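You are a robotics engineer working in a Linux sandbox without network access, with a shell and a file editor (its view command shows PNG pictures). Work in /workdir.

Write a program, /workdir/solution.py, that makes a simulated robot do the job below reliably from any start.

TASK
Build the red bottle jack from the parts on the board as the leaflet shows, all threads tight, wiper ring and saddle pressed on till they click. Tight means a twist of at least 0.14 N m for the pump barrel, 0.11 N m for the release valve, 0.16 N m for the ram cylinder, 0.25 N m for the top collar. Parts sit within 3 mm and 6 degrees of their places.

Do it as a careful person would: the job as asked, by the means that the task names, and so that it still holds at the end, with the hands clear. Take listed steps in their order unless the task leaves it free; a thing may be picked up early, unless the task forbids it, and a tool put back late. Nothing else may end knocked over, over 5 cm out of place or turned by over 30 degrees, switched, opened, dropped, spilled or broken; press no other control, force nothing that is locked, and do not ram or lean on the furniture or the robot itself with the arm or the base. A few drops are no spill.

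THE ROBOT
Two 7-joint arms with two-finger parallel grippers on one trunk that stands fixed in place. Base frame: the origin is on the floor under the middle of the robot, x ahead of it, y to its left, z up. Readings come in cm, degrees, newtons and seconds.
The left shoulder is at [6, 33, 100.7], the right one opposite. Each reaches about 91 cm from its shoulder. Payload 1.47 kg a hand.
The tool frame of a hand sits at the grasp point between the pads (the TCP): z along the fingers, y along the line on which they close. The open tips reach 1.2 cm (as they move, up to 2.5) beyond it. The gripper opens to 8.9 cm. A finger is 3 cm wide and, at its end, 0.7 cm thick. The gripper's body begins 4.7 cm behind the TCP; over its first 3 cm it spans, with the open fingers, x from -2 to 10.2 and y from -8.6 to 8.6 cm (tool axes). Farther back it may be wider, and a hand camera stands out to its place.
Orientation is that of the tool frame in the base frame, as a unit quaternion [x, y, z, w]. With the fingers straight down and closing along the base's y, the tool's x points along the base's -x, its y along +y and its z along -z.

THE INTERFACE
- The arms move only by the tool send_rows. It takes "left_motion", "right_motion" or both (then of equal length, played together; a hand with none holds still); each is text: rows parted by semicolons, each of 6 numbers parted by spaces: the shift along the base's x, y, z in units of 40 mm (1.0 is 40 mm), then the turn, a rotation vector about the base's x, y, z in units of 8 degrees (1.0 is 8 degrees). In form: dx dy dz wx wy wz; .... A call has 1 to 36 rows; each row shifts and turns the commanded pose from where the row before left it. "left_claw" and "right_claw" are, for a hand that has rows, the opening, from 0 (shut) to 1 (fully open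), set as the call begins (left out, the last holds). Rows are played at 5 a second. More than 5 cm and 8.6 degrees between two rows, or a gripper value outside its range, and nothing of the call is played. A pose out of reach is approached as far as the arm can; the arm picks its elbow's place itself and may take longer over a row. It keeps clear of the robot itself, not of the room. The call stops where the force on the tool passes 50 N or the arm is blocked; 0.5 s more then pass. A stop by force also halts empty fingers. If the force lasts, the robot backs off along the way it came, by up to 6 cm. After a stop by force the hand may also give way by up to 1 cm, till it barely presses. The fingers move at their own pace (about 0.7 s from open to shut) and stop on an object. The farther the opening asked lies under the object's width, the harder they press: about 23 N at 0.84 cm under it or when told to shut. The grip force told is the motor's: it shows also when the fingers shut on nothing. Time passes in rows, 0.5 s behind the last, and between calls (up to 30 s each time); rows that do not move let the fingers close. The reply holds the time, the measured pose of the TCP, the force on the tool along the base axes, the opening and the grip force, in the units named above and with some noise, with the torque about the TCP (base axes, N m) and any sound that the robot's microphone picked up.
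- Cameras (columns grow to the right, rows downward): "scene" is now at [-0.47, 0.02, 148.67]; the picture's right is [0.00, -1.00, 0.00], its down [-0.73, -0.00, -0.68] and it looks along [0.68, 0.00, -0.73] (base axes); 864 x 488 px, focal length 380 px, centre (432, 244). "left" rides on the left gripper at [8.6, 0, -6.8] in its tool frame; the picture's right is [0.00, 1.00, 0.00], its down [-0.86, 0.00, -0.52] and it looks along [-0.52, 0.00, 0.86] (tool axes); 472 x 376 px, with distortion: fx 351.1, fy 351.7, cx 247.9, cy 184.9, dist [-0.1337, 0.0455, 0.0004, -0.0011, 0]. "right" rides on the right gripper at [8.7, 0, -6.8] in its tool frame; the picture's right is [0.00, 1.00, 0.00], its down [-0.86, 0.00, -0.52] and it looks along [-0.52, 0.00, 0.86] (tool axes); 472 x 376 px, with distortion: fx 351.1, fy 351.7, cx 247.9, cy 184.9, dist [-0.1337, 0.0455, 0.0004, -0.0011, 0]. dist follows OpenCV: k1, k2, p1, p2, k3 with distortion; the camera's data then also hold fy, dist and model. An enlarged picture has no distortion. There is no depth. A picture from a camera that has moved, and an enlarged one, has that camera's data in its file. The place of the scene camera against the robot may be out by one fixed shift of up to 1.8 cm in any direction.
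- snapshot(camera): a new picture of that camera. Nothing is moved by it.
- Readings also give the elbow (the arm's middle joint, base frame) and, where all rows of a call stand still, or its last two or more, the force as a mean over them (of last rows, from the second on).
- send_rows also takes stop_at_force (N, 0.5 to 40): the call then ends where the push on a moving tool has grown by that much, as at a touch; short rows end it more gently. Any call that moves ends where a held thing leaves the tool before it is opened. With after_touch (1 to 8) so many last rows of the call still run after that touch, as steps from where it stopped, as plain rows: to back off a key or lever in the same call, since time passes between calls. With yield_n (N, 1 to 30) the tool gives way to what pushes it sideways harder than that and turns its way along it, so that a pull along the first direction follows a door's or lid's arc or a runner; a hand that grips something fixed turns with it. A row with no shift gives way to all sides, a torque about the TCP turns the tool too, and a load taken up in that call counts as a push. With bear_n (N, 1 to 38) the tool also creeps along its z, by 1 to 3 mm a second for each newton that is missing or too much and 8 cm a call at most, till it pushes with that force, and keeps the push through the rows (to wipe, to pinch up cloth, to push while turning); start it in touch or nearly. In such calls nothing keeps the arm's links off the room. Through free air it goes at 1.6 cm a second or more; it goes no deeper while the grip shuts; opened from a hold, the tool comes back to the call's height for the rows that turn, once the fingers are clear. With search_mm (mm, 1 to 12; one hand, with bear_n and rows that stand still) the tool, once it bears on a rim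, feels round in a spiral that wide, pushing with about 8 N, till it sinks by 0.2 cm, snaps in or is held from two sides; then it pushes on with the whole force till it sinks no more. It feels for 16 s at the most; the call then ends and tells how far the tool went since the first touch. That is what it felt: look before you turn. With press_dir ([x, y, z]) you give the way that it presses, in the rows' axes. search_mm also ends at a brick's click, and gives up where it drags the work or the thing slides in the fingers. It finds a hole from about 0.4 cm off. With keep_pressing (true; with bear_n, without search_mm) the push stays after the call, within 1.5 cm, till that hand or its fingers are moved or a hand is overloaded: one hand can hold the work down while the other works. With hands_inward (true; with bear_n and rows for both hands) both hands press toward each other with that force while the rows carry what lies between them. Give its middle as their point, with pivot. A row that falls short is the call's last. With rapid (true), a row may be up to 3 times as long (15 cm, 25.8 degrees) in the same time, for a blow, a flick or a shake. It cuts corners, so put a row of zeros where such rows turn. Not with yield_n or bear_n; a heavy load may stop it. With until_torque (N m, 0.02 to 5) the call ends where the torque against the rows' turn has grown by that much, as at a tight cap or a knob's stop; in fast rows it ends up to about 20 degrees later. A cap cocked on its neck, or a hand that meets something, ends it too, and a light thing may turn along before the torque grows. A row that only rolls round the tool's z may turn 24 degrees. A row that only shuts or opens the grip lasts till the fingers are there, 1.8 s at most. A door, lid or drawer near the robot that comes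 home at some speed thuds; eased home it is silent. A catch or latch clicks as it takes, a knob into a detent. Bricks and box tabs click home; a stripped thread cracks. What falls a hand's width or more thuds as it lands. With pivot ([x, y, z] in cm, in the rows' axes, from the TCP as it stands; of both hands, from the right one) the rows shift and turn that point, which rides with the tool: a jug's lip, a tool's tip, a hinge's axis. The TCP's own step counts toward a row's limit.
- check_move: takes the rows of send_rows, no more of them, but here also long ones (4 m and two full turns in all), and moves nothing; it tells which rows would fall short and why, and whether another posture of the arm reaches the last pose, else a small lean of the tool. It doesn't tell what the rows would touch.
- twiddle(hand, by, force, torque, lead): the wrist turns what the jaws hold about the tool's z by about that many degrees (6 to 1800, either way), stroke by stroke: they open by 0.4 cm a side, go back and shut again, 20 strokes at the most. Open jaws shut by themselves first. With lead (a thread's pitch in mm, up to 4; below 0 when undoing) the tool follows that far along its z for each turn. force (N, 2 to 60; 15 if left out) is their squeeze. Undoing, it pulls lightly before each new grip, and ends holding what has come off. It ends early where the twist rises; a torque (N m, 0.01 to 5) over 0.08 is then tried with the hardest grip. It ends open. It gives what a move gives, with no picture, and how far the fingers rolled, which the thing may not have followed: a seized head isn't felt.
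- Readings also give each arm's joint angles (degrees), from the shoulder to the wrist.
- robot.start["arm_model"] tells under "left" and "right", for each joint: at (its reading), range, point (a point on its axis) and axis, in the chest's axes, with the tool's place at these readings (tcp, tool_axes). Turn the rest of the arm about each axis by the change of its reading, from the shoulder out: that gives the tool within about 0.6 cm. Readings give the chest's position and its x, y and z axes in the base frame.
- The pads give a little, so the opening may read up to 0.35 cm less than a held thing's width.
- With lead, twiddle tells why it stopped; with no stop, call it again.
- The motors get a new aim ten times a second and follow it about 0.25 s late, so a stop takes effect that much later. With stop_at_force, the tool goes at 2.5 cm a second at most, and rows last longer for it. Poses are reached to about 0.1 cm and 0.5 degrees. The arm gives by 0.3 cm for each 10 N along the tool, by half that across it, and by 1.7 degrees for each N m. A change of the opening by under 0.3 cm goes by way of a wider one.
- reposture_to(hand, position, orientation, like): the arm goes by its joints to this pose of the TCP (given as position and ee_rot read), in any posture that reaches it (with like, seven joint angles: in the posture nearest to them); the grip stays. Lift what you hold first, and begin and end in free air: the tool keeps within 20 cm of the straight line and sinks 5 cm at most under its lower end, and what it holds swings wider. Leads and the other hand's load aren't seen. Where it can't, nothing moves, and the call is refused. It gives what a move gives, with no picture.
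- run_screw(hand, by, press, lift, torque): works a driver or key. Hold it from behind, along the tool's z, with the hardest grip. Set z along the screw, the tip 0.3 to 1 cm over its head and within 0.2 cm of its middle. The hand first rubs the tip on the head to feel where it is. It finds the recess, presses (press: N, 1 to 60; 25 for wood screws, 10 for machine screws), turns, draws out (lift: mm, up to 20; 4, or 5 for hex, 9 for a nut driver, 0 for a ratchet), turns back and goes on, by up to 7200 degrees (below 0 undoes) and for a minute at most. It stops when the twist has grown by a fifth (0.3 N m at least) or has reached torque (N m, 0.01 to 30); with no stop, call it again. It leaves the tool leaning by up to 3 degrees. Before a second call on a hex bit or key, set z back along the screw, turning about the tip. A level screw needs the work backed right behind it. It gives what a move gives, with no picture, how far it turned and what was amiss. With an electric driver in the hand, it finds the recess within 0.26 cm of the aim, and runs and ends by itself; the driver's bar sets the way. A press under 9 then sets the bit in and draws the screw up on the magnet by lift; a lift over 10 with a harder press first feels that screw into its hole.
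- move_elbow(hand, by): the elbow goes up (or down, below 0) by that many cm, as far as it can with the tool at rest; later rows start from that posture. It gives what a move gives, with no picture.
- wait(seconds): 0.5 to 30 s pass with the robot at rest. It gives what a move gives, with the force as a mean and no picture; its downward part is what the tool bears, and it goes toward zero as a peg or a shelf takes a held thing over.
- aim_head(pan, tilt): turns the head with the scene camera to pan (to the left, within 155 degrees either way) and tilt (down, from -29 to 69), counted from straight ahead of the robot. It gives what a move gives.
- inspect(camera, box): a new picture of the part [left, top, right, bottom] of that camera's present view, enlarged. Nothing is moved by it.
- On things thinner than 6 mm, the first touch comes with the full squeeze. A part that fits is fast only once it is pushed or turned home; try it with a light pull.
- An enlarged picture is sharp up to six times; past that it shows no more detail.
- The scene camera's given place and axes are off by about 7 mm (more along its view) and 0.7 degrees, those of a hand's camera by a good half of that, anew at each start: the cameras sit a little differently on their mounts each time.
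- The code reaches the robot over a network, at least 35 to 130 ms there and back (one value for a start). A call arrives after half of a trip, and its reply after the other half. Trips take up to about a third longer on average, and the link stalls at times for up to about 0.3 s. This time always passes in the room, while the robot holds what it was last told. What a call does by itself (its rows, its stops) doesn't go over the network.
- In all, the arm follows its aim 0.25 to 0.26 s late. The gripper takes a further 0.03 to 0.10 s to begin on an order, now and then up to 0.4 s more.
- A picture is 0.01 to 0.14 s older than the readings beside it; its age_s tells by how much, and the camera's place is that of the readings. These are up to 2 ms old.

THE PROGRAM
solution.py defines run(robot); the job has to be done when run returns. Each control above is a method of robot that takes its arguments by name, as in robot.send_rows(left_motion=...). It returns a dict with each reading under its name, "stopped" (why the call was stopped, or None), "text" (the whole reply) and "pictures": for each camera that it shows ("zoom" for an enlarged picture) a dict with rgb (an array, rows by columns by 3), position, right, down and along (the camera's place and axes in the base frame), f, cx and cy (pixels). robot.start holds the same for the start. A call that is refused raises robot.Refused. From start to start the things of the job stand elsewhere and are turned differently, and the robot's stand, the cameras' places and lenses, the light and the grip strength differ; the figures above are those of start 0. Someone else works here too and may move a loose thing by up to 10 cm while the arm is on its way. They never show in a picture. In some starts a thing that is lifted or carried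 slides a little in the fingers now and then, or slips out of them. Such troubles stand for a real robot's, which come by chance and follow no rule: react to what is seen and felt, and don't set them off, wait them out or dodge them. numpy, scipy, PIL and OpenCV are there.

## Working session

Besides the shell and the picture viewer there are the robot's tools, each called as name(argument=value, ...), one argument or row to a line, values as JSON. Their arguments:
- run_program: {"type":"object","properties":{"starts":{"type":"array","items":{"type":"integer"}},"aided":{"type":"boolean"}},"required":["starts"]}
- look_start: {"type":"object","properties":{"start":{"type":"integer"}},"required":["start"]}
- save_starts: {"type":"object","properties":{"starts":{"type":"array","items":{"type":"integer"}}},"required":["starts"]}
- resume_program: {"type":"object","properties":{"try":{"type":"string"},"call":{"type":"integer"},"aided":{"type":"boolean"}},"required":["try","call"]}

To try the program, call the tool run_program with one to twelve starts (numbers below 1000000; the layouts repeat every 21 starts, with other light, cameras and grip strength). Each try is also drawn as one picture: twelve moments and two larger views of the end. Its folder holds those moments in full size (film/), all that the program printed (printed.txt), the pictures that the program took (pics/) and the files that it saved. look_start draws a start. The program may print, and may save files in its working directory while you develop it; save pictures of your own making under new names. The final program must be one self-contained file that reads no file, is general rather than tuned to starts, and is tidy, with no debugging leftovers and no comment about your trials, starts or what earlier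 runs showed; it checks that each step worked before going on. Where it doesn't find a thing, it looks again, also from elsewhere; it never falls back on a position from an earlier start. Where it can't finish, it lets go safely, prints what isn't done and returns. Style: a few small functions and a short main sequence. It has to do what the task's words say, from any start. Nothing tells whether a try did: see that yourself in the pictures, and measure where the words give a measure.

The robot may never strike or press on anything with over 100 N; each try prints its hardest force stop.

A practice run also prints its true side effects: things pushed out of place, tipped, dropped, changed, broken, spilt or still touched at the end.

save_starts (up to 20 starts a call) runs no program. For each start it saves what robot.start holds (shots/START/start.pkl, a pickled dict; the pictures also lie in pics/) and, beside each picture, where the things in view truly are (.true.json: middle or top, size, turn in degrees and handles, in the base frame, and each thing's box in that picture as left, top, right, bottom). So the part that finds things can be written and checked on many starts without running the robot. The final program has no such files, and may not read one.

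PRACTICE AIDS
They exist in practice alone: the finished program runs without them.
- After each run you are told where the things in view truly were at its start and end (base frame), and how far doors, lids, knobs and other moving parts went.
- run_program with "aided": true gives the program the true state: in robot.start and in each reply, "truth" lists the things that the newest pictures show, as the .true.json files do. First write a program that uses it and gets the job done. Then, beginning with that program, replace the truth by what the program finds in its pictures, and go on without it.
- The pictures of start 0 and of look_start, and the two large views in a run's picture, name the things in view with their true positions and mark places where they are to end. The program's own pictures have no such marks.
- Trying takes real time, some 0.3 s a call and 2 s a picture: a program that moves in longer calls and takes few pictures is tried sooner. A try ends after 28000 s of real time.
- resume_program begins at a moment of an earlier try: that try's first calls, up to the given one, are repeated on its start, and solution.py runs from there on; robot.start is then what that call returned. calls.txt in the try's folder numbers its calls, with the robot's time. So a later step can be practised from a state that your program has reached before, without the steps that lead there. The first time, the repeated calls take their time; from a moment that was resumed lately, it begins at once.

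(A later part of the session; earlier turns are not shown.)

```bash
cd /workdir/dev; cat src/h_plan.py src/g_site.py
```

```text
# ---------------------------------------------------------------- planning

PLAY = 0.9
SPIN = 15
SPINS = turn(z=np.arange(0, 360, SPIN))
DETOUR, BLOCKED = 3.0, 1e4
ABOVE_ALL = 17.0
ON_PAD = np.array([(-1.25, 0.25), (-1.05, 0.45), (-0.65, 0.25), (0, 0.25), (0.65, 0.25),
                   (1.25, 0.15), (1.25, 0.35), (1.25, 0.7), (1.25, 1.3)])
Move = namedtuple('Move', 'cost part arm grip width start goal final')


def pinches(part, frame, half, width, pitches):
    """Tool poses that close along a frame's y on a stretch of its z, with their width and a cost for how little they hold."""
    tip, balls = tip_reach(width), hand_balls(width)
    depths = [depth for depth in (0.35, 0.55, 0.8, 1.2, 1.8, 2.6, 4, 6, 8) if 0.25 * half < depth < 2 * half]
    side, pitch, spot, depth = grid((-1, 1), pitches, range(len(ON_PAD)), depths)
    poses = shift(0, 0, half - depth) @ turn(y=side * pitch) @ FINGERS_DOWN @ shift(-side * ON_PAD[spot, 0], 0, ON_PAD[spot, 1] - tip)
    x, _, z = np.moveaxis(carry(inverse(poses), np.outer(np.linspace(-half, half, 41), UP)), -1, 0)
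    held = 2 * half * ramp(np.minimum(1.5 - np.abs(x), 2 - np.abs(z - tip + 2)), 0, 0.3).mean(1)
    room = distance(part.pieces, carry(frame @ poses, balls[:, :3]), 6.0) - balls[:, 3] + np.where(balls[:, 2] > -6, 0.02, -0.4)
    good = (held > 0.25) & (room.min(1) > 0)
    return frame @ poses[good], np.full(good.sum(), width), 0.8 / held[good] + 0.1 * np.abs(ON_PAD[spot[good], 0])


@cache
def grips(part):
    """All pinches of a part: across its handle, or at a cost by the edges of its wing or by its two ends."""
    handle, pitches = part.handle, np.r_[0:60:10, 60:181:15, 80, 85]
    kinds = [pinches(part, handle.pose, handle.half[2], part.width, pitches)]
    if not part.round:
        kinds.append(pinches(part, handle.pose @ turn(z=90), handle.half[2], 2 * handle.size[0], pitches))
    if part.width < part.height < 7:
        kinds.append(pinches(part, shift(0, 0, part.height / 2) @ turn(x=90), 0.4, part.height, (0, 90)))
    poses, widths, loose = map(np.concatenate, zip(*kinds))
    return poses, widths, loose + 2 * (widths != part.width)


def crowding(site, arm, poses, balls, without=None, margin=0.0):
    """For each tool pose, a cost for how little room the arm has there. Only loose clutter may be brushed."""
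    if len(poses) > 2000:
        return np.concatenate([crowding(site, arm, half, balls, without, margin) for half in np.array_split(poses, 2)])
    forearm = np.linspace(*arm.posture(poses)[:2], 6, axis=1)
    centres, radii = np.hstack([carry(poses, balls[:, :3]), forearm]), np.r_[balls[:, 3], [5.5] * 6]
    wanted = np.r_[0.15 + 0.045 * length(balls[:, [0, 2]] - [0, 2.5]), [2.0] * 6]
    room, loose = site.clearance(centres, radii, arm, without, 1.8 + np.max(margin))
    tight = ((wanted + margin) / room.clip(1e-3)).max(1).clip(max=8)
    return np.where((room > 0.4 * wanted).all(1), tight ** 2 + tight + 7 * (wanted + 0.1 - loose).max(1).clip(0), BLOCKED)


def awkwardness(site, arm, part, width, poses, lift=3.0):
    """The cost of holding a part with the tool at each pose and lifting it; infinite where that can't be done."""
    lean, balls = angle_between(poses[..., :3, 2], -UP), hand_balls(width, PLAY)
    cost = np.where(lean < 105, (lean / 65) ** 2, np.inf)
    for some in (balls[:16:5], balls[16::9]):
        room = distance(site.solids(part), carry(poses[cost < np.inf], some[:, :3]), some[:, 3].max() + 0.1) - some[:, 3]
        cost[cost < np.inf] += np.where(room.min(1) > 0.05, 0, np.inf)
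    for height in (0, lift):
        cost[cost < np.inf] += arm.strain(raised(poses[cost < np.inf], height)) / 2
    cost[cost < np.inf] += crowding(site, arm, poses[cost < np.inf], balls, part)
    for failed in site.shunned:
        cost += 5 * np.exp(-length((poses - failed)[..., 3]) / 1.5 - np.abs(poses - failed)[..., :3].max((-1, -2)) / 0.5)
    return np.where(cost < BLOCKED, cost, np.inf)


def best_strokes(part, cost):
    """From a grip's cost at each spin: the cost of the best stroke through each, and how far it goes on and back."""
    on, back = (np.maximum.accumulate([np.roll(cost, way * step, -1) for step in range(15)]) for way in (1, -1))
    spans = [(a, b) for a in range(2, 15) for b in range(15 - a) if part.round or (a + b) * SPIN == 180]
    total = np.array([1.5 * np.maximum(on[a], back[b]) + 13 / (a + b) + 3 / a - 1.2 for a, b in spans])
    return total.min(0), SPIN * np.array(spans)[total.argmin(0)]


class Station:
    """A place for a part: for each arm and grip, the cost of holding it there and its pose with the best spin."""

    def __init__(self, site, part, pose, seat=False, wanted=True, drops=(0,)):
        self.site, self.part, self.seat = site, part, seat
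        tools, widths, loose = grips(part)
        poses = np.vstack([raised(pose, drop) @ SPINS for drop in (part.drops if seat else drops)])
        lift = part.heights.clear + 0.6 - pose[2, 3] if seat else 3.0
        costs = np.full((len(site.arms), len(tools), len(poses)), np.inf)
        for arm, cost, useful in zip(site.arms, costs, np.broadcast_to(wanted, costs.shape[:2])):
            for width in set(widths):
                chosen = useful & (widths == width)
                cost[chosen] = awkwardness(site, arm, part, width, poses @ tools[chosen, None], lift)
        if seat and part.twist:
            costs = best_strokes(part, costs)[0]
        costs += (2 if seat else 5) * (poses[:, 2, 3] - pose[2, 3])
        if not part.round:
            costs[..., SPIN * np.arange(len(poses)) % 180 > 0] = np.inf
        lever = np.abs(carry(tools, [UP])[:, 0, 2] - part.height / 2) * length(pose[:2, 2])
        self.cost, self.poses = costs.min(-1) + loose / 2 + (lever / 2.5) ** 2, poses[costs.argmin(-1)]

    def move_to(self, goal):
        total, (tools, widths, _) = self.cost + goal.cost, grips(self.part)
        arm, grip = np.unravel_index(total.argmin(), total.shape)
        return Move(total[arm, grip], self.part, self.site.arms[arm], tools[grip], widths[grip],
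                    self.poses[arm, grip], goal.poses[arm, grip], goal.seat)


def rests(site, part):
    """Poses in which the part could be put down on free spots of the board, to be gripped anew."""
    around = [solid for solid in site.solids(part) if solid not in (BOARD, BENCH_TOP)]
    x, y = grid(np.arange(-10, 4.5), np.arange(-25, 26))
    for turned in [np.eye(4), *turn(z=np.arange(0, 360, 45)) @ turn(x=90)]:
        turned = turned @ shift(0, 0, -part.height / 2)
        poses = shift(x, y, -carry(turned, part.skin)[:, 2].min()) @ turned
        from_edge = (BOARD.half - np.abs(BOARD.local(part.middle(poses))))[:, :2].min(1)
        room = np.minimum(distance(around, carry(poses, part.skin), 5.0).min(1), from_edge - part.width / 2)
        for quarter in range(-2, 2):
            here = room * (y // 14 == quarter)
            if here.max() > 0.9:
                yield poses[here.argmax()]


def easiest_rest(site, arm):
    """Where to put the held part down, with the grip as it is."""
    poses = np.reshape([rest @ SPINS for rest in rests(site, arm.part)], (-1, 4, 4))
    cost = awkwardness(site, arm, arm.part, arm.width, poses @ inverse(arm.held))
    if not np.isfinite(cost).any():
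        raise Trouble(f'there is no room to put the {arm.part.name} down')
    return poses[cost.argmin()]


def way_to_seat(site, part, pose):
    """The cheapest way to bring a part to its seat, with up to two new grips, as (-cost, its first move)."""
    if part.is_engaged(pose):
        start = seat = Station(site, part, part.seat(pose[2, 3], heading(pose[:3, 0])), seat=True)
    else:
        start = Station(site, part, pose)
        seat = Station(site, part, part.seat(part.heights.seated if part.twist else part.heights.free), seat=True)
    direct = start.move_to(seat)
    options = [(-direct.cost, direct)]
    if direct.cost > start.cost.min() + seat.cost.min() + DETOUR + 1:
        wanted = (start.cost < start.cost.min() + 6) | (seat.cost < seat.cost.min() + 6)
        stations = [Station(site, part, rest, False, wanted, (0,) if rest[2, 2] > 0.5 else (0, 0.6)) for rest in rests(site, part)]
        last = [DETOUR + station.move_to(seat).cost for station in stations]
        for station, at_once in zip(stations, last):
            move = start.move_to(station)
            later = min(DETOUR + station.move_to(other).cost + cost for other, cost in zip(stations, last))
            options.append((-move.cost - min(at_once, later), move))
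    way_to_seat.last = start.cost.min(), seat.cost.min(), direct.cost, -best(options)[0]  # DEV
    return best(options)


def ways_to_make_room(site, part):
    """Moves that set aside a loose neighbour of the part or of its seat, each with the cost of all that follows."""
    busy = np.array([part.middle(site.poses[part]), part.seat(0)[:3, 3]])
    for other, pose in site.poses.items():
        is_loose = other not in (part, *site.fitted) and not other.is_engaged(pose)
        if is_loose and length(busy - other.middle(pose)).min() < 6 + other.height:
            cleared = copy.copy(site)
            cleared.poses = {kept: site.poses[kept] for kept in site.poses if kept is not other}
            score, start = way_to_seat(cleared, part, site.poses[part])[0], Station(site, other, pose)
            for rest in rests(site, other):
                if abs(rest[2, 2] - pose[2, 2]) < 0.6 and length(busy - other.middle(rest)).min() > 7 + other.height:
                    move = start.move_to(Station(site, other, rest, wanted=start.cost < start.cost.min() + 3))
                    yield score - move.cost - DETOUR, move


def plan(site, part):
    """The next move toward fitting a part. If that is very awkward, room is made, or a plain part goes in end for end."""
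    options = [way_to_seat(site, part, site.poses[part])]
    plan.last = way_to_seat.last  # DEV
    if best(options)[0] < -16:
        options += ways_to_make_room(site, part)
    if best(options)[0] < -30 and part.reversible and not part.fastens:
        score, move = way_to_seat(site, part, part.reversed(site.poses[part]))
        options.append((score - 12, move))
    score, move = best(options)
    if score == -np.inf:
        raise Trouble(f'there is no room to take the {part.name} and fit it')
    return move


def moving_balls(arm):
    """Spheres that cover a hand and its load."""
    load = carry(arm.held, arm.part.skin[::2]) if arm.part else np.zeros((0, 3))
    return np.vstack([hand_balls(round(arm.opening, 1)), np.c_[load, np.zeros(len(load))]])


def risks(site, arm, poses):
    """For each step of a way, a cost for what it passes closely and how it strains the arm. Only its ends need be tight."""
    steps = np.arange(1, len(poses))
    margin = np.minimum(0.6 * np.minimum(steps, steps[::-1] - 1), 2)[:, None]
    near = crowding(site, arm, poses[1:], moving_balls(arm), margin=margin)
    return (near - 1.2).clip(0) + 0.5 * arm.strain(poses[1:]).clip(max=60) + 0.1


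def righted(pose, share):
    """The tool pose with a share of its lean taken away."""
    return shift(*pose[:3, 3]) @ turn(*-share * lean_to(-pose[:3, 2])) @ shift(*-pose[:3, 3]) @ pose


def route(site, arm, goal):
    """Poses from here to the goal: up as far as is needed, across, and down, or else round what is in the way."""
    def way(stops):
        poses = np.array([arm.pose, *arm.within_reach(arm.path([arm.pose, *stops, goal]))[1:-1], goal])
        return -risks(site, arm, poses).sum(), stops, poses

    ends, dice = (arm.pose, goal), np.random.default_rng(0)
    heights = max(end[2, 3] for end in ends) + np.array([-40, -22, -15, -8, -3, 0, 2, 4, 7, 11, 16, 22])
    found = best(way([raised(end, max(0, height - end[2, 3])) for end in ends]) for height in heights)
    for attempt in range(300):
        if attempt > 2 * (-found[0] - 8):
            break
        stops, which = list(found[1]), attempt % 2
        if attempt % 4 < 2:
            stops[which] = shift(*dice.normal(0, 9, 2), dice.uniform(1, 25)) @ righted(ends[which], dice.uniform(-0.3, 1))
        else:
            stops[which] = shift(*dice.normal(0, 2, 3)) @ righted(stops[which], dice.normal(0, 0.2))
        found = best([found, way(stops)])
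    if found[0] < -25: trace('  ROUTE', -found[0], attempt)  # DEV
    return found[2]


def travel(site, arm, goal, anyhow=False):
    """Go to a pose by the best route, warily where it runs low or close to something."""
    poses = route(site, arm, goal)
    risk = risks(site, arm, poses)
    if (risk.max() > BLOCKED / 2 and not anyhow) or not arm.can_follow(poses):
        raise Trouble(f'the {arm.name} arm finds no way to its goal')
    low = carry(poses[1:], moving_balls(arm)[:, :3])[..., 2].min(1) < ABOVE_ALL
    rising = unit(np.diff(poses[:, :3, 3], axis=0))[:, 2] > 0.9
    arm.follow(poses, (low & ~rising) | (risk > 30))


def park(site, arm):
    """Take an empty hand to its parking pose, and untwist the arm if it has got into an odd posture."""
    goal = arm.parking_pose(np.zeros(3))
    try:
        travel(site, arm, goal, anyhow=True)
    except Trouble:
        trace('PARK TROUBLE', DEV['calls'])  # DEV
        arm.feel(arm.within_reach(raised(arm.pose, max(0, 32 - arm.pose[2, 3]))), 7, 0.5)
        arm.reposture(goal)
    if arm.parked_joints is None:
        arm.parked_joints = arm.reading('joint angles')
    if np.abs(arm.reading('joint angles') - arm.parked_joints).max() > 75:
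        arm.reposture(goal)
    arm.rest(opening=OPEN)


# ---------------------------------------------------------------- the workplace

class Site:
    """The robot at the bench, and all that it has seen there."""

    def __init__(self, robot):
        self.robot, self.sounds = robot, []
        self.arms = [Arm(robot, name, self.sounds) for name in ('left', 'right')]
        self.from_robot = np.eye(4)
        self.finders = {camera: View(camera, picture) for camera, picture in robot.start['pictures'].items()}
        self.mounts, self.board_colours = dict.fromkeys(self.finders, np.eye(4)), {}
        self.lenses = {arm.name: inverse(arm.pose) @ self.finders[arm.name].given for arm in self.arms}
        self.leaflet = [ROOM_FOR_LEAFLET]
        self.poses, self.fitted, self.shunned = {}, [], []
        self.turned, self.tries, self.misses = Counter(), Counter(), Counter()
        self.clutter = np.full((2, 2, 2), 9.0)

    def reframe(self, origin, views=()):
        """Count all poses from a new origin."""
        change = inverse(origin)
        for member in (self, *self.arms):
            member.from_robot = change @ member.from_robot
        for view in views:
            view.pose, view.blockers = change @ view.pose, [solid.at(change) for solid in view.blockers]

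    def jack(self):
        return [solid for part in self.fitted for solid in part.solids(self.poses[part])]

    def solids(self, without=None):
        parts = [solid for part, pose in self.poses.items() if part is not without for solid in part.solids(pose)]
        return [BENCH_TOP, BOARD, *VICE, *self.leaflet, *HOLDERS, *BASE, *parts]

    def clearance(self, centres, radii, arm, without, far):
        """The free room round spheres that ride with an arm: up to the known things, and up to the loose clutter."""
        solids = self.solids(without) + [BACK_OF_BENCH] + [solid.grown(3) for solid in self.other(arm).solids()]
        room = np.empty(centres.shape[:-1])
        for chosen, radius in ((radii < 1.2, 1.2), (radii >= 1.2, 7.2)):
            room[:, chosen] = distance(solids, centres[:, chosen], radius + far)
        cells = np.moveaxis((centres - FIELD[0]) / CELL, -1, 0)
        return room - radii, ndimage.map_coordinates(self.clutter, cells, order=0, cval=9.0) - radii

    def other(self, arm):
        return self.arms[arm is self.arms[0]]

    def snapshot(self, camera):
        return self.view(camera, self.robot.snapshot(camera=camera))

    def view(self, camera, reply):
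        view = View(camera, *reply['pictures'].values())
        view.pose = self.from_robot @ view.given @ self.mounts[camera]
        view.blockers = [solid for arm in self.arms for solid in arm.solids() if solid.distance(view.eye) > 1]
        view.board_colour = self.board_colours.get(camera)
        return view

    def close_ups(self, points, cameras=('scene', 'left', 'right'), margin=1.5):
        """Enlarged pictures of some points, by each camera that has them in view."""
        self.finders['scene'].pose = self.from_robot @ self.finders['scene'].given
        for arm in self.arms:
            self.finders[arm.name].pose = arm.pose @ self.lenses[arm.name]
        views = []
        for finder in map(self.finders.get, cameras):
            pixels, size = finder.pixels(points), finder.rgb.shape[1::-1]
            border = margin * finder.focal[0] / length(points.mean(0) - finder.eye) + 8
            box = np.clip([pixels.min(0) - border, pixels.max(0) + border], 0, size).astype(int)
            if finder.shows(points).mean() > 0.1:
                views.append(self.view(finder.camera, self.robot.inspect(camera=finder.camera, box=box.ravel().tolist())))
        return views

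    def map_clutter(self, views):
        """Note how far each point is from the unknown things that lie round the board."""
        heights = relief(views)
        known = distance([solid for solid in self.solids() if solid is not BENCH_TOP], GROUND + heights[..., None] * UP) < 0.9
        known |= (BOARD.distance(GROUND.reshape(-1, 3)).reshape(heights.shape) < 0.5) | (GROUND[..., 0] < BENCH_EDGE + 1)
        heights = ndimage.grey_opening(np.where(known, BENCH, heights), 3)
        filled = (heights[..., None] > np.arange(*FIELD[:, 2], CELL)) & (heights[..., None] > BENCH + 0.3)
        self.clutter = CELL * (ndimage.distance_transform_edt(~filled) - ndimage.distance_transform_edt(filled))
        self.heights = heights  # DEV
```

```bash
cd /workdir/dev; cat lg.sh; ./lg.sh 030_start45 850 880
```

```text
#!/bin/bash
awk -v a=$2 -v b=$3 '$1>=a && $1<=b' /workdir/runs/$1/log.txt | grep -v -E "inspect|snapshot" | sed -E "s/, \[[-0-9., ]{30,}\]\]/]/; s/the commanded pose.*//; s/(right|left)_motion/m/; s/send_rows //; s/'press_dir': \[0, 0, -1\], //; s/[',]//g" | cut -c1-${4:-220}
850 t1180.2 {m: 2r} [[66.47 -9.17 95.1] [1.3 -1.6 0.1] [0.0 -0.02 -0.07] 2.95] []
851 t1181.2 {m: 2r} [[66.46 -9.17 95.1] [1.7 -2.3 0.4] [0.0 0.02 -0.06] 2.95] []
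852 t1182.2 {m: 2r} [[66.54 -9.08 95.12] [0.1 -0.4 -0.2] [0.07 -0.1 -0.01] 2.92] []
853 t1183.1 {m: 2r} [[66.54 -9.07 95.12] [0.3 -1.1 -0.6] [0.05 -0.08 -0.07] 2.92] []
854 t1184.1 {m: 2r} [[66.54 -9.07 95.12] [-0.6 0.0 0.6] [0.05 -0.16 -0.1] 2.92] []
855 t1185.1 {m: 2r} [[66.54 -9.07 95.12] [-0.2 0.0 0.3] [0.08 -0.12 -0.09] 2.92] []
856 t1186.0 {m: 2r} [[66.54 -9.07 95.11] [0.3 0.0 0.0] [0.08 -0.16 -0.06] 2.92] []
857 t1187.0 {m: 2r} [[66.55 -9.07 95.11] [-0.3 -0.4 0.3] [0.06 -0.09 -0.11] 2.92] []
858 t1188.0 {m: 2r} [[66.66 -9.05 95.09] [-1.1 -0.8 0.8] [0.08 -0.08 -0.04] 2.92] []
859 t1189.0 {m: 2r} [[66.67 -9.06 95.09] [-3.7 -1.3 0.5] [0.08 -0.12 -0.03] 2.92] []
860 t1189.9 {m: 2r} [[66.67 -9.06 95.09] [-2.8 -2.2 0.4] [0.05 -0.26 -0.21] 2.92] []
861 t1190.9 {m: 2r} [[66.68 -9.06 95.09] [-3.6 -0.6 0.4] [0.01 -0.14 -0.06] 2.92] []
862 t1191.9 {m: 2r} [[66.68 -9.05 95.09] [-2.0 -1.7 0.0] [0.08 -0.1 -0.03] 2.92] []
863 t1192.9 {m: 2r} [[66.68 -9.05 95.09] [-2.6 -1.1 0.2] [-0.01 0.01 -0.07] 2.88] []
864 t1193.8 {m: 2r} [[66.68 -9.05 95.09] [-0.7 -0.4 -0.1] [0.1 -0.34 -0.17] 2.88] []
865 t1194.6 {m: 1r} [[66.68 -9.05 95.09] [-1.7 -1.2 -0.3] [0.06 -0.15 -0.04] 2.88] []
869 t1197.2 {m: 2r} [[66.69 -9.05 95.09] [-1.7 -0.4 0.9] [0.04 -0.19 -0.05] 2.88] []
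870 t1197.2 check_move {m: 3r}  [every row is in reach]
871 t1198.5 {m: 3r} [[46.67 25.26 118.81] [0.9 -0.2 0.3] [0.0 0.0 0.01] 8.87] []
872 t1199.3 {m: 1r left_claw: 1.0} [[46.68 25.25 118.8] [0.0 -0.5 -0.3] [0.01 0.02 -0.01] 8.87] []
```

```bash
cd /workdir/dev; cat src/i_look.py; cat devtools.py | head -150; cat build.sh; cat exp0.py
```

```text
# ---------------------------------------------------------------- looking

TOUR = ((-7, 27, -110, 0), (8, 26, -40, 12), (-5, 27, 10, 25), (4, 25, 80, 12),
        (-8, 16, 140, 0), (6, 9, 50, 20), (-6, 8, -20, 28), (2, 6, -100, 8))
SURE, LIKELY = 0.85, 0.68
EASIEST_FIRST = [PARTS[number] for number in (6, 8, 7, 9, 3, 5, 4, 0, 10, 2, 1)]


def face_board(site):
    """Take the hands out of the head's view, find the board and turn the head to it."""
    head = site.finders['scene']
    for arm in site.arms:
        ahead = np.r_[(head.eye + 88 * head.pose[:3, 2])[:2], arm.shoulder[2] - 14]
        arm.go(raised(arm.pose, max(0, arm.shoulder[2] + 18 - arm.pose[2, 3])), arm.parking_pose(ahead))
    pan, tilt = site.robot.start['head pan, tilt']
    for aside in (0, 30, -30, 70, -70):
        site.robot.aim_head(pan=pan + aside, tilt=tilt)
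        head = site.snapshot('scene')
        board = find_board([head, site.snapshot('left'), site.snapshot('right')])
        if board is not None:
            way = carry(board, [[-2, 0, 0]])[0] - head.eye
            site.robot.aim_head(pan=float(heading(way)), tilt=float(angle_between(way, UP) - 90))
            site.finders['scene'] = View('scene', site.robot.snapshot(camera='scene')['pictures']['scene'])
            site.reframe(board)
            return
    raise Trouble('the board is not in sight')


def point_camera(site, arm, target, roll, least_lean, least_reach):
    """Aim a hand's camera at a point from high above the work; tell whether the arm could."""
    bearing = heading(target - arm.shoulder)
    lean, reach = grid(np.arange(least_lean, 60, 3), np.arange(least_reach, 56, 2))
    poses = viewing_pose(target, np.outer(lean, carry(turn(z=bearing), [[0, -1, 0]])), bearing + roll, reach)
    poses = poses[(poses[:, 2, 3] > 20) & (arm.strain(poses) < 0.3)]
    for pose in poses[crowding(site, arm, poses, hand_balls(OPEN), margin=2) < 2][:1]:
        with contextlib.suppress(Trouble):
            travel(site, arm, pose)
            arm.rest()
            return True
    trace('  no vantage', arm.name, target, roll, len(poses))  # DEV
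    return False


def tour(site):
    """Pictures of the whole work area from many sides."""
    views = []
    for arm in site.arms:
        park(site, arm)
    for y, cameras in ((22, ['scene']), (-22, ['scene']), (0, ['scene', 'left', 'right'])):
        views += site.close_ups(np.transpose(grid((-18, 17), (y - 17, y + 17), (BENCH, 4))), cameras, margin=0)
    near = [arm for arm in site.arms if length(arm.shoulder[:2]) < 84]
    for side in (1, -1):
        arm = max(near or site.arms, key=lambda arm: arm.side * side)
        for x, y, roll, lean in TOUR:
            if point_camera(site, arm, np.array([x, y * side, 0]), roll * side, lean, 38):
                views.append(site.snapshot(arm.name))
        park(site, arm)
    return views


def look_around(site, points):
    """Enlarged pictures of some points from above, by the nearer hand, from three sides."""
    middle, views = points.mean(0), []
    arm = min(site.arms, key=lambda arm: length(arm.shoulder - middle))
    for roll, lean in ((-100, 10), (0, 15), (100, 10)):
        if point_camera(site, arm, middle, roll, lean, 26):
            views += site.close_ups(points, [arm.name])
    park(site, arm)
    return views


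def fit_board(views, others):
    """The board's exact pose, from the edges of the base and the holders."""
    board = np.eye(4)
    for _ in range(2):
        share, board = best(fit([*BASE, BOARD], guess, views, others, (1, 0.7, 0.5, 0.3, 0.3, 0.2), 1, UPRIGHT)
                            for guess in shift(*grid((-1.5, 0, 1.5), (-1.5, 0, 1.5), (-0.7, 0.7))) @ board)
        trace('board', share, board[:3, 3])  # DEV
    if share < 0.5:
        raise Trouble('the base of the jack is not in sight')
    return fit([*BASE, *HOLDERS, BOARD], board, views, others, (0.3, 0.2, 0.2, 0.1, 0.1, 0.1), 0.5, UPRIGHT)[1]


def has_board_moved(site):
    views = site.close_ups(np.transpose(grid((-18, 17), (-17, 17), (BENCH, 4))), margin=0)
    share, board = fit([*BASE, *HOLDERS, BOARD], np.eye(4), views, site.jack(), (0.6, 0.4, 0.3, 0.2, 0.2, 0.2), 0.5, LEVEL)
    trace('  board check', share, board[:2, 3], heading(board[:3, 0]))  # DEV
    return share < 0.5 or length(board[:2, 3]) > 0.2


def take_bearings(site, views):
    """From a tour: the cameras' true mounts, the board's exact pose and colour, and the leaflet's place."""
    for camera, error in calibrate(views).items():
        site.mounts[camera] = site.mounts[camera] @ error
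    for view in views:
        view.pose = site.from_robot @ view.given @ site.mounts[view.camera]
    site.reframe(fit_board(views, site.jack()), views)
    trace('board ERR', (site.from_robot @ true_board(start_number()))[:3, 3], len(views))  # DEV
    top = np.transpose(grid(np.arange(-12, 6, 1.5), np.arange(-27, 28, 1.5), 0))
    for camera in site.mounts:
        colours = np.vstack([sample(view.rgb, view.pixels(top[view.shows(top)])) for view in views if view.camera == camera])
        site.board_colours[camera] = np.log(np.median(colours, axis=0) + 12).astype('f4')
    for view in views:
        view.board_colour = site.board_colours[view.camera]
    share, leaflet = best(fit(LEAFLET, shift(x, y), views, [], (2, 2, 1, 0.5, 0.3, 0.2), 1, LEVEL)
                          for x in (-4, -1) for y in range(50, 61, 3))
    trace('leaflet', share, leaflet[:2, 3])  # DEV
    if share > 0.4:
        site.leaflet = [solid.at(leaflet) for solid in LEAFLET]


def recognise(site, part, guesses, views):
    """The best (score, pose) that the guesses lead to, or a look-alike of it."""
    others = site.solids(part)
    found = best(refine(part, guess, views, others) for guess in guesses)
    return best([found, *[refine(part, guess, views, others) for guess in part.look_alikes(found[1])]])


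def examine(site, part, guesses):
    """Look closely at a place where the part may be, from more sides if in doubt; gives the best (score, pose)."""
    points = carry(guesses[0], part.skin)
    views = site.close_ups(points)
    score, pose = recognise(site, part, guesses, views)
    note('examine', part, pose, views, score)  # DEV
    if score < SURE or abs(pose[2, 2]) < 0.999:
        views += look_around(site, points)
        score, pose = recognise(site, part, [*guesses, *pose @ shift(0, 0, (-0.3, 0, 0.3))], views)
        note('around', part, pose, views, score)  # DEV
    if score < LIKELY:
        leans = turn(*grid((-24, -12, 0, 12, 24), (-24, -12, 0, 12, 24)))
        tipped = np.vstack([shift(*end) @ leans @ shift(*-end) @ pose for end in carry(pose, part.ends)])
        rough = [match(part, guess, views, (), (0.6, 0.4, 0.2)) for guess in tipped]
        score, pose = recognise(site, part, [pose, best(rough)[1]], views)
        note('tipped', part, pose, views, score)  # DEV
    return score, pose


def find_parts(site, views):
    """Find all the loose parts anew in the pictures of a tour, and map what else lies about."""
    former, site.poses = site.poses, {part: site.poses[part] for part in site.fitted}
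    volume, places = colour_volume(views), resting_places(VICE + site.leaflet)
    matches = {}
    for part in EASIEST_FIRST:
        if part not in site.fitted:
            matches[part] = list(distinct(part, search(part, views, volume, places, site.solids())))
            site.poses[part] = matches[part][0]
    for part, poses in matches.items():
        seen = []
        while poses and len(seen) < 3 and not any(score > SURE for score, _ in seen):
            near = [length(part.middle(pose) - part.middle(poses[0])) < 1.5 for pose in poses]
            seen.append(examine(site, part, list(itertools.compress(poses, near))))
            poses = list(itertools.compress(poses, np.logical_not(near)))
        site.poses[part] = right_way_round(part, best(seen)[1], former.get(part))
    site.map_clutter(views)


def survey(site):
    views = tour(site)
    take_bearings(site, views)
    find_parts(site, views)


def is_still_there(site, part):
    """Look again at a loose part, and note any small shift."""
    views = site.close_ups(carry(site.poses[part], part.skin))
    score, pose = recognise(site, part, [site.poses[part]], views)
    note('still', part, pose, views, score)  # DEV
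    if score > LIKELY and length(carry(pose, part.ends) - carry(site.poses[part], part.ends)).max() < 0.25:
        return True
    score, pose = examine(site, part, [site.poses[part]])
    if score > LIKELY:
        site.poses[part] = pose
    return score > LIKELY


def locate(site, part):
    """Make sure of a part's place; if it has gone from there, search the bench."""
    for _ in range(3):
        if part in site.poses and is_still_there(site, part):
            return
        print(f'Looking for the {part.name}.')
        survey(site)
    raise Trouble(f'the {part.name} is nowhere to be seen')


def is_seated(site, part):
    """Look at a part that was let go at its seat: note where it is now, and tell whether it is home."""
    left_at = site.poses[part]
    home = part.seat(part.heights.seated, heading(left_at[:3, 0]))
    guesses = raised(home, np.arange(0, max(left_at[2, 3] - home[2, 3], 0) + 0.7, 0.3))
    points, others, views = carry(home, part.skin), site.solids(part), []
    for look, freedom in ((site.close_ups, UPRIGHT), (partial(look_around, site), np.eye(6))):
        views += look(points)
        score, pose = best(match(part, guess, views, others, (0.2, 0.15, 0.1), freedom, doubt=2) for guess in guesses)
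        note('seated', part, pose, views, score, (pose - home)[:3, 3])  # DEV
        if score > LIKELY and length(carry(pose - home, part.ends))[1] < 0.25:
            site.poses[part] = home
            return True
    site.poses[part] = pose
    if score < LIKELY:
        del site.poses[part]
    return False


import pickle, time, os, re, sys, traceback
np.set_printoptions(suppress=True, precision=2, linewidth=200)
BASES={0:(57,4),5:(57,4),1:(62,-1),17:(62,-1),2:(62,9),7:(62,9),3:(67,-11),4:(67,-11),16:(67,-11),6:(67,-1),8:(62,-6),9:(67,4),12:(67,4),19:(67,4),10:(62,4),13:(62,4),15:(62,4),11:(57,-1),14:(62,-11),20:(67,9),18:(48.08,53.74)}
def true_board(s): return shift(*BASES[s%21],87.4)@turn(z=45*(s%21==18))
INRUN='_start' in os.path.basename(os.getcwd())
DEV={'truth':{},'calls':0,'n':0,'site':None,'t':0}
def fmt(a): return ' '.join(re.sub(r'\s+',' ',str(round(float(v),2) if isinstance(v,(float,np.floating)) else v)) for v in a)
def trace(*a):
    if INRUN: open('trace.txt','a').write(fmt(a)+'\n')
    else: print(fmt(a),flush=True)
def extra(r): return [l[:200] for l in r['text'].split('\n') if not l.startswith(('left_','right_','time','chest','head pan','left joints','right joints','stops so far'))]
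class Spy:
    def __init__(s,robot): s.r=robot;s.start=robot.start;s.Refused=robot.Refused
    def __getattr__(s,n):
        def call(**k):
            DEV['calls']+=1;short={a:(f"{v.count(';')+1}r" if a.endswith('motion') else v) for a,v in k.items()}
            try: r=getattr(s.r,n)(**k)
            except s.Refused as e:
                open('log.txt','a').write(f"{DEV['calls']} {n} {short} REFUSED {e}\n");raise
            if 'truth' in r and r.get('pictures'): DEV['truth'].update({t['name']:dict(t,call=DEV['calls']) for t in r['truth']})
            h='left' if 'left_motion' in k or k.get('hand')=='left' else 'right';DEV['t']=r.get('time',DEV['t'])
            more=[r.get(f'{h}_{w}') for w in('position','wrist_force','torque','gripper_width','joint angles')] if f'{h}_position' in r else ''
            open('log.txt','a').write(f"{DEV['calls']} t{DEV['t']} {n} {short} {more} {extra(r) if n not in('inspect','snapshot') else ''}\n")
            if 'sound' in r['text'] or 'heard' in r['text']: trace('  SOUND',DEV['calls'],extra(r))
            return r
        return call
def truth_of(part):
    t=DEV['truth'].get(part.name)
    if not t or t['call']<DEV['calls']-3: return None
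    return carry(DEV['site'].from_robot,[t['centre']])[0],t['tilt'],t['yaw']
def true(site,part):
    if not DEV['truth']: return ''
    site.robot.snapshot(camera='scene');t=truth_of(part)
    if t is None:
        site.robot.snapshot(camera='left');site.robot.snapshot(camera='right');t=truth_of(part)
    return 'TRUE none' if t is None else fmt(['TRUE',t[0]-[0,0,part.height/2],t[1],t[2]])
def overlay(views,pieces,pose,others=(),size=300):
    c=carry(pose,[np.mean([p.pose[:3,3] for p in pieces],0)])[0];zs=[p.pose[2,3]+k*p.half[2] for p in pieces for k in(-1,1)];half=max(np.ptp(zs)/2,*[p.size.max() for p in pieces])*1.1+1.1;c=carry(pose,[[0,0,(max(zs)+min(zs))/2]])[0];out=[]
    for v in views:
        q=v.pixels(c);k=half*v.focal[0]/length(v.eye-c);src=cv2.GaussianBlur(v.rgb,(0,0),.8*k/size) if k>size*.8 else v.rgb
        M=np.array([[2*k/size,0,q[0]-k],[0,2*k/size,q[1]-k]]);im=cv2.warpAffine(src,M,(size,size),flags=cv2.INTER_CUBIC|cv2.WARP_INVERSE_MAP)
        P,_=visible_edges(pieces,pose,v,others,half/14)
        for u in (v.pixels(carry(pose,P))-q+k)*size/2/k: cv2.circle(im,tuple(int(x) for x in (u*8).clip(-1e5,1e5)),7,(0,255,0),-1,cv2.LINE_AA,3)
        out.append(im)
    return out
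def note(tag,part,pose,views,*more):
    DEV['n']+=1;t=truth_of(part)
    trace(f"  #{DEV['n']} {tag}",''.join(v.camera[0] for v in views),*more,'tilt',angle_between(pose[:3,2],UP),*(['ERR',part.middle(pose)-t[0],t[1]] if t else []))
    if INRUN and views:
        os.makedirs('ov',exist_ok=True);site=DEV['site'];out=overlay(views,part.pieces,pose,site.solids(part))
        im=np.hstack((out+[0*out[0]]*3)[:max(3,min(len(out),6))]);cv2.putText(im,f"{DEV['n']} {tag}",(4,14),0,.5,(255,255,0),1)
        cv2.imwrite(f"ov/{DEV['n']:03}_{tag}.jpg",im[...,::-1])
        light=[]
        for v in views:
            d={k:x for k,x in v.__dict__.items() if k not in('tones','colours','unblocked','rgb','blockers')}
            d['jpg']=cv2.imencode('.jpg',v.rgb,[cv2.IMWRITE_JPEG_QUALITY,95])[1];d['blockers']=[b.__dict__ for b in v.blockers];light.append(d)
        pickle.dump(dict(part=part.name,pose=pose,views=light,others=[b.__dict__ for b in site.solids(part)],truth=t,arms=[(a.pose,a.opening,a.held if a.part else None) for a in site.arms],old=site.poses.get(part)),open(f"ov/{DEV['n']:03}_{tag}.pkl",'wb'))
import resource
def usage(): r=resource.getrusage(resource.RUSAGE_SELF);return f'cpu {r.ru_utime+r.ru_stime:.0f}s rss {r.ru_maxrss//1024}MB'
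def start_number(): return int(os.getcwd().split('_start')[1])
KEEP=('from_robot','mounts','board_colours','clutter')
def save_state(site,k):
    d={a:getattr(site,a) for a in KEEP};d['clutter']=d['clutter'].astype('f2');d['leaflet']=[b.__dict__ for b in site.leaflet];d['poses']=[site.poses.get(p) for p in PARTS]
    if k and os.path.exists('state0.pkl'): d['clutter']=os.path.abspath('state0.pkl')
    pickle.dump(d,open(f'state{k}.pkl','wb'));trace('STATE',k,'call',DEV['calls'],'t',DEV['t'],usage())
def solid_from(d):
    b=Solid.__new__(Solid);b.__dict__.update(d);return b
def load_state(site,f):
    d=pickle.load(open(f,'rb'))
    if isinstance(d['clutter'],str): d['clutter']=pickle.load(open(d['clutter'],'rb'))['clutter']
    for a in KEEP: setattr(site,a,d[a])
    site.clutter=site.clutter.astype('f4');site.leaflet=[solid_from(b) for b in d['leaflet']]
    for p,q in zip(PARTS,d['poses']): site.poses[p]=q
    site.fitted=PARTS[:int(re.findall(r'\d+',f)[-1])] if 'runs' in f else []
    for a in site.arms: a.from_robot=site.from_robot
#!/bin/bash
# build.sh final | dev | <main file> [python settings]
cd /workdir/dev
if [ "$1" = final ]; then cat src/*.py | grep -v '# DEV$' > ../solution.py
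elif [ "$1" = dev ]; then cat src/*.py > ../solution.py
else (cat src/*.py; echo "STATE,FIRST,LAST=None,0,11"; echo "$2"; cat $1) > ../solution.py; fi
python -c "import ast;ast.parse(open('/workdir/solution.py').read())"; wc -l ../solution.py
def resumed(robot,state):
    robot=Spy(robot)
    st=pickle.load(open('/workdir/shots/1/start.pkl','rb'))
    robot.start=dict(st,**{k:v for k,v in robot.start.items() if k!='pictures'})
    robot.start['pictures']={c:robot.snapshot(camera=c)['pictures'][c] for c in('scene','left','right')}
    site=Site(robot);DEV['site']=site;load_state(site,state);return site
```

```bash
cd /workdir/dev; grep -n "until_torque" ../runs/030_start45/log.txt | tail -4 | cut -c1-600; echo; ./lg.sh 030_start45 785 850 130
```

```text
795:795 t1119.5 send_rows {'right_motion': '8r', 'bear_n': 6, 'press_dir': [0, 0, -1], 'until_torque': 0.16} [[66.06, -8.98, 95.22], [-3.1, -0.6, 5.5], [-0.03, -0.11, -0.07], 2.89, [34.7, 41.1, 1.1, 67.9, -41.5, 81.9, -69.6]] []
805:805 t1132.0 send_rows {'right_motion': '8r', 'bear_n': 6, 'press_dir': [0, 0, -1], 'until_torque': 0.16} [[66.1, -9.03, 95.26], [-4.0, -1.2, 6.7], [-0.11, 0.02, -0.04], 2.87, [34.2, 41.5, 1.9, 67.1, -41.8, 82.6, -70.1]] []
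812:812 t1140.9 send_rows {'right_motion': '8r', 'bear_n': 6, 'press_dir': [0, 0, -1], 'until_torque': 0.16} [[66.06, -8.94, 95.23], [-1.3, -0.4, 8.0], [-0.14, 0.09, 0.16], 2.88, [34.0, 41.8, 2.6, 66.6, -42.2, 83.3, -70.1]] []
820:820 t1151.7 send_rows {'right_motion': '8r', 'bear_n': 6, 'press_dir': [0, 0, -1], 'until_torque': 0.16} [[65.88, -9.26, 95.11], [-1.7, 1.0, 0.2], [-0.04, -0.07, -0.07], 2.95, [32.3, 36.3, 3.9, 76.4, -45.1, 75.9, -72.2]] ['stopped in row 8 (right hand): the torque grew by the amount asked; the commanded pose is now the measured one']

785 t1106.8 {m: 8r bear_n: 6 until_torque: 0.16} [[66.12 -9.04 95.29] [-2.2 -0.7 4.7] [-0.13 0.03 -0.08] 2.94] []
787 t1108.2 {m: 1r right_claw: 0.4382022471910112} [[66.11 -9.04 95.28] [0.6 -0.6 0.1] [-0.01 0.03 -0.01] 3.92] []
788 t1111.4 {m: 9r} [[64.83 -10.83 95.14] [0.1 0.8 0.1] [0.02 0.03 -0.01] 3.92] []
789 t1112.5 {m: 2r stop_at_force: 6} [[64.81 -10.79 95.51] [-0.6 -0.4 -0.5] [-0.02 0.02 0.01] 3.92] []
790 t1113.2 {m: 1r stop_at_force: 6} [[64.83 -10.85 95.39] [-0.4 -0.3 -0.3] [0.0 -0.02 0.0] 3.92] []
791 t1114.8 {m: 1r stop_at_force: 6} [[64.83 -10.82 95.4] [0.1 0.4 0.7] [0.02 -0.01 -0.01] 3.92] []
792 t1115.5 {m: 1r stop_at_force: 6} [[64.95 -10.83 95.27] [0.2 0.5 0.3] [-0.03 0.03 -0.01] 3.92] []
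793 t1116.3 {m: 1r stop_at_force: 6} [[64.86 -10.85 95.32] [0.9 0.5 0.3] [-0.02 -0.02 0.02] 3.92] []
794 t1117.3 {m: 1r right_claw: 0.0} [[64.85 -10.85 95.3] [0.8 1.0 0.5] [0.01 0.01 0.0] 2.96] []
795 t1119.5 {m: 8r bear_n: 6 until_torque: 0.16} [[66.06 -8.98 95.22] [-3.1 -0.6 5.5] [-0.03 -0.11 -0.07] 2.89] []
797 t1120.9 {m: 1r right_claw: 0.4382022471910112} [[66.06 -8.98 95.21] [0.8 0.1 0.3] [0.02 0.03 -0.01] 3.86] []
798 t1124.1 {m: 9r} [[64.85 -10.87 95.07] [-0.1 -0.2 0.5] [0.02 0.03 0.01] 3.86] []
799 t1125.0 {m: 2r stop_at_force: 6} [[64.84 -10.86 95.49] [-0.8 0.2 0.5] [0.0 -0.03 0.01] 3.86] []
800 t1126.6 {m: 1r stop_at_force: 6} [[64.82 -10.74 95.37] [-0.3 -0.2 0.3] [-0.02 -0.01 0.02] 3.86] []
801 t1127.3 {m: 1r stop_at_force: 6} [[64.77 -10.86 95.34] [-0.5 0.3 0.2] [0.02 0.02 0.0] 3.86] []
802 t1128.1 {m: 1r stop_at_force: 6} [[64.77 -10.86 95.33] [0.4 -0.5 0.5] [0.01 -0.03 0.01] 3.86] []
803 t1128.9 {m: 1r stop_at_force: 6} [[64.88 -10.8 95.32] [-0.1 -0.4 -0.5] [-0.01 0.0 0.04] 3.86] []
804 t1129.9 {m: 1r right_claw: 0.0} [[64.87 -10.82 95.29] [-0.7 -0.3 -0.5] [0.0 -0.09 -0.02] 2.87] []
805 t1132.0 {m: 8r bear_n: 6 until_torque: 0.16} [[66.1 -9.03 95.26] [-4.0 -1.2 6.7] [-0.11 0.02 -0.04] 2.87] []
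807 t1133.5 {m: 1r right_claw: 0.4382022471910112} [[66.1 -9.02 95.25] [0.1 -0.6 0.5] [0.02 -0.01 0.0] 3.89] []
808 t1136.0 {m: 9r} [[64.79 -10.8 95.17] [0.3 0.0 0.9] [0.01 0.01 0.03] 3.89] []
809 t1137.0 {m: 2r stop_at_force: 6} [[64.93 -10.83 95.52] [0.9 0.0 0.1] [0.0 -0.01 0.03] 3.89] []
810 t1137.8 {m: 1r stop_at_force: 6} [[64.81 -10.78 95.3] [0.4 0.2 -0.3] [0.02 0.04 -0.01] 3.89] []
811 t1138.8 {m: 1r right_claw: 0.0} [[64.77 -10.82 95.28] [0.4 -0.4 -0.4] [-0.02 -0.04 -0.01] 2.88] []
812 t1140.9 {m: 8r bear_n: 6 until_torque: 0.16} [[66.06 -8.94 95.23] [-1.3 -0.4 8.0] [-0.14 0.09 0.16] 2.88] []
814 t1142.4 {m: 1r right_claw: 0.4382022471910112} [[66.06 -8.94 95.23] [0.0 0.1 0.2] [0.0 0.04 -0.03] 3.91] []
815 t1145.5 {m: 9r} [[64.78 -10.83 94.96] [0.3 0.1 -0.9] [-0.01 -0.02 -0.05] 3.91] []
816 t1146.5 {m: 2r stop_at_force: 6} [[64.86 -10.88 95.59] [-1.2 -0.1 0.0] [0.01 0.0 -0.01] 3.91] []
817 t1147.3 {m: 1r stop_at_force: 6} [[64.77 -10.84 95.25] [-0.6 0.0 0.1] [0.03 0.0 0.01] 3.91] []
818 t1148.1 {m: 1r stop_at_force: 6} [[64.83 -10.82 95.34] [0.5 -0.4 0.3] [-0.01 -0.01 -0.02] 3.91] []
819 t1149.0 {m: 1r right_claw: 0.0} [[64.83 -10.83 95.34] [0.3 -1.2 -1.4] [-0.03 -0.02 -0.03] 2.85] []
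820 t1151.7 {m: 8r bear_n: 6 until_torque: 0.16} [[65.88 -9.26 95.11] [-1.7 1.0 0.2] [-0.04 -0.07 -0.07] 2.95] [stopped in row 8 (
822 t1152.8 {m: 2r} [[66.01 -9.26 95.09] [-4.6 -2.1 0.7] [0.02 0.0 0.19] 2.99] []
823 t1153.8 {m: 2r} [[66.02 -9.26 95.09] [-3.6 -0.8 0.9] [0.03 -0.03 0.06] 2.99] []
824 t1154.7 {m: 2r} [[66.02 -9.26 95.09] [-3.2 -0.6 -0.2] [0.02 -0.1 0.11] 2.99] []
825 t1155.7 {m: 2r} [[66.02 -9.26 95.09] [-2.2 -0.4 -0.1] [0.05 -0.06 0.03] 2.99] []
826 t1156.7 {m: 2r} [[66.02 -9.26 95.09] [-2.2 -1.2 -0.7] [0.02 0.01 0.1] 2.99] []
827 t1157.6 {m: 2r} [[66.02 -9.26 95.09] [-2.4 -0.8 0.7] [-0.02 -0.02 0.09] 2.99] []
828 t1158.6 {m: 2r} [[66.15 -9.28 95.08] [-2.0 -2.5 -0.6] [0.1 -0.01 0.12] 2.99] []
829 t1159.6 {m: 2r} [[66.15 -9.28 95.08] [0.3 -3.5 0.2] [0.12 -0.06 0.09] 2.99] []
830 t1160.6 {m: 2r} [[66.16 -9.28 95.09] [-1.7 -2.8 -0.7] [-0.03 0.0 0.16] 2.99] []
831 t1161.5 {m: 2r} [[66.16 -9.28 95.08] [-0.7 -2.7 0.3] [0.04 0.06 0.14] 2.99] []
832 t1162.5 {m: 2r} [[66.16 -9.27 95.08] [-2.0 -3.8 0.4] [-0.01 -0.08 0.05] 2.99] []
833 t1163.5 {m: 2r} [[66.16 -9.27 95.08] [-2.4 -4.6 2.0] [0.01 -0.08 0.11] 2.99] []
834 t1164.5 {m: 2r} [[66.28 -9.3 95.09] [-2.1 -3.5 0.8] [0.04 -0.03 0.12] 2.99] []
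835 t1165.4 {m: 2r} [[66.28 -9.3 95.09] [-2.1 -2.8 0.1] [-0.01 -0.05 0.12] 2.99] []
836 t1166.4 {m: 2r} [[66.29 -9.29 95.09] [-0.7 -3.1 0.1] [0.09 -0.08 0.02] 2.99] []
837 t1167.4 {m: 2r} [[66.29 -9.29 95.09] [-2.0 -3.3 -0.4] [0.0 0.04 0.05] 2.99] []
838 t1168.3 {m: 2r} [[66.29 -9.29 95.09] [0.1 -2.9 0.5] [0.1 -0.13 -0.05] 2.99] []
839 t1169.3 {m: 2r} [[66.29 -9.29 95.09] [-0.9 -2.9 -0.7] [0.02 -0.07 0.08] 2.99] []
840 t1170.3 {m: 2r} [[66.38 -9.3 95.11] [1.4 -4.1 0.4] [0.04 -0.01 0.06] 2.99] []
841 t1171.3 {m: 2r} [[66.38 -9.3 95.11] [1.5 -4.5 0.0] [0.02 -0.04 0.09] 2.99] []
842 t1172.2 {m: 2r} [[66.38 -9.3 95.11] [0.9 -4.2 0.0] [0.04 -0.05 0.09] 2.99] []
843 t1173.2 {m: 2r} [[66.38 -9.29 95.11] [1.1 -3.9 0.6] [0.05 -0.08 0.01] 2.99] []
844 t1174.2 {m: 2r} [[66.38 -9.29 95.11] [2.5 -3.3 0.4] [0.06 -0.02 0.01] 2.99] []
845 t1175.2 {m: 2r} [[66.38 -9.29 95.11] [2.0 -3.4 -0.8] [0.01 -0.02 0.14] 2.99] []
846 t1176.3 {m: 2r} [[66.47 -9.18 95.1] [2.5 -2.9 -0.7] [-0.02 0.02 -0.08] 2.95] []
847 t1177.3 {m: 2r} [[66.47 -9.17 95.1] [1.9 -2.0 -0.3] [0.05 -0.07 -0.13] 2.95] []
848 t1178.3 {m: 2r} [[66.47 -9.17 95.1] [2.0 -2.9 0.3] [0.0 -0.07 -0.08] 2.95] []
849 t1179.2 {m: 2r} [[66.47 -9.17 95.1] [1.8 -2.5 -0.2] [0.04 -0.08 -0.08] 2.95] []
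850 t1180.2 {m: 2r} [[66.47 -9.17 95.1] [1.3 -1.6 0.1] [0.0 -0.02 -0.07] 2.95] []
```

```bash
cd /workdir/dev; sed -n '840p;852p;863p' ../runs/030_start45/log.txt | cut -c1-300; ls ../runs/030_start45/ov | tail -6; cat mont.py; python mont.py 1 1 ../runs/030_start45/ov/037_held.jpg ../runs/030_start45/ov/038_held.jpg
```

```text
840 t1170.3 send_rows {'right_motion': '2r'} [[66.38, -9.3, 95.11], [1.4, -4.1, 0.4], [0.04, -0.01, 0.06], 2.99, [34.2, 46.2, 2.1, 59.2, -40.8, 88.5, -68.5]] []
852 t1182.2 send_rows {'right_motion': '2r'} [[66.54, -9.08, 95.12], [0.1, -0.4, -0.2], [0.07, -0.1, -0.01], 2.92, [35.0, 53.3, 1.0, 46.6, -38.6, 96.1, -67.4]] []
863 t1192.9 send_rows {'right_motion': '2r'} [[66.68, -9.05, 95.09], [-2.6, -1.1, 0.2], [-0.01, 0.01, -0.07], 2.88, [35.4, 59.7, 0.0, 35.3, -37.5, 101.9, -68.2]] []
036_take.jpg
036_take.pkl
037_held.jpg
037_held.pkl
038_held.jpg
038_held.pkl
import sys
from PIL import Image
def mont(files,out,cols=2,scale=1.0):
    ims=[Image.open(f).convert('RGB') for f in files]
    if scale!=1: ims=[i.resize((int(i.width*scale),int(i.height*scale)),Image.LANCZOS) for i in ims]
    w=max(i.width for i in ims);h=max(i.height for i in ims)
    W=Image.new('RGB',(w*cols,h*((len(ims)+cols-1)//cols)))
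    for k,i in enumerate(ims): W.paste(i,(w*(k%cols),h*(k//cols)))
    W.save(out)
if __name__=='__main__':
    mont(sys.argv[3:],'/tmp/m.png',int(sys.argv[1]),float(sys.argv[2]))
```

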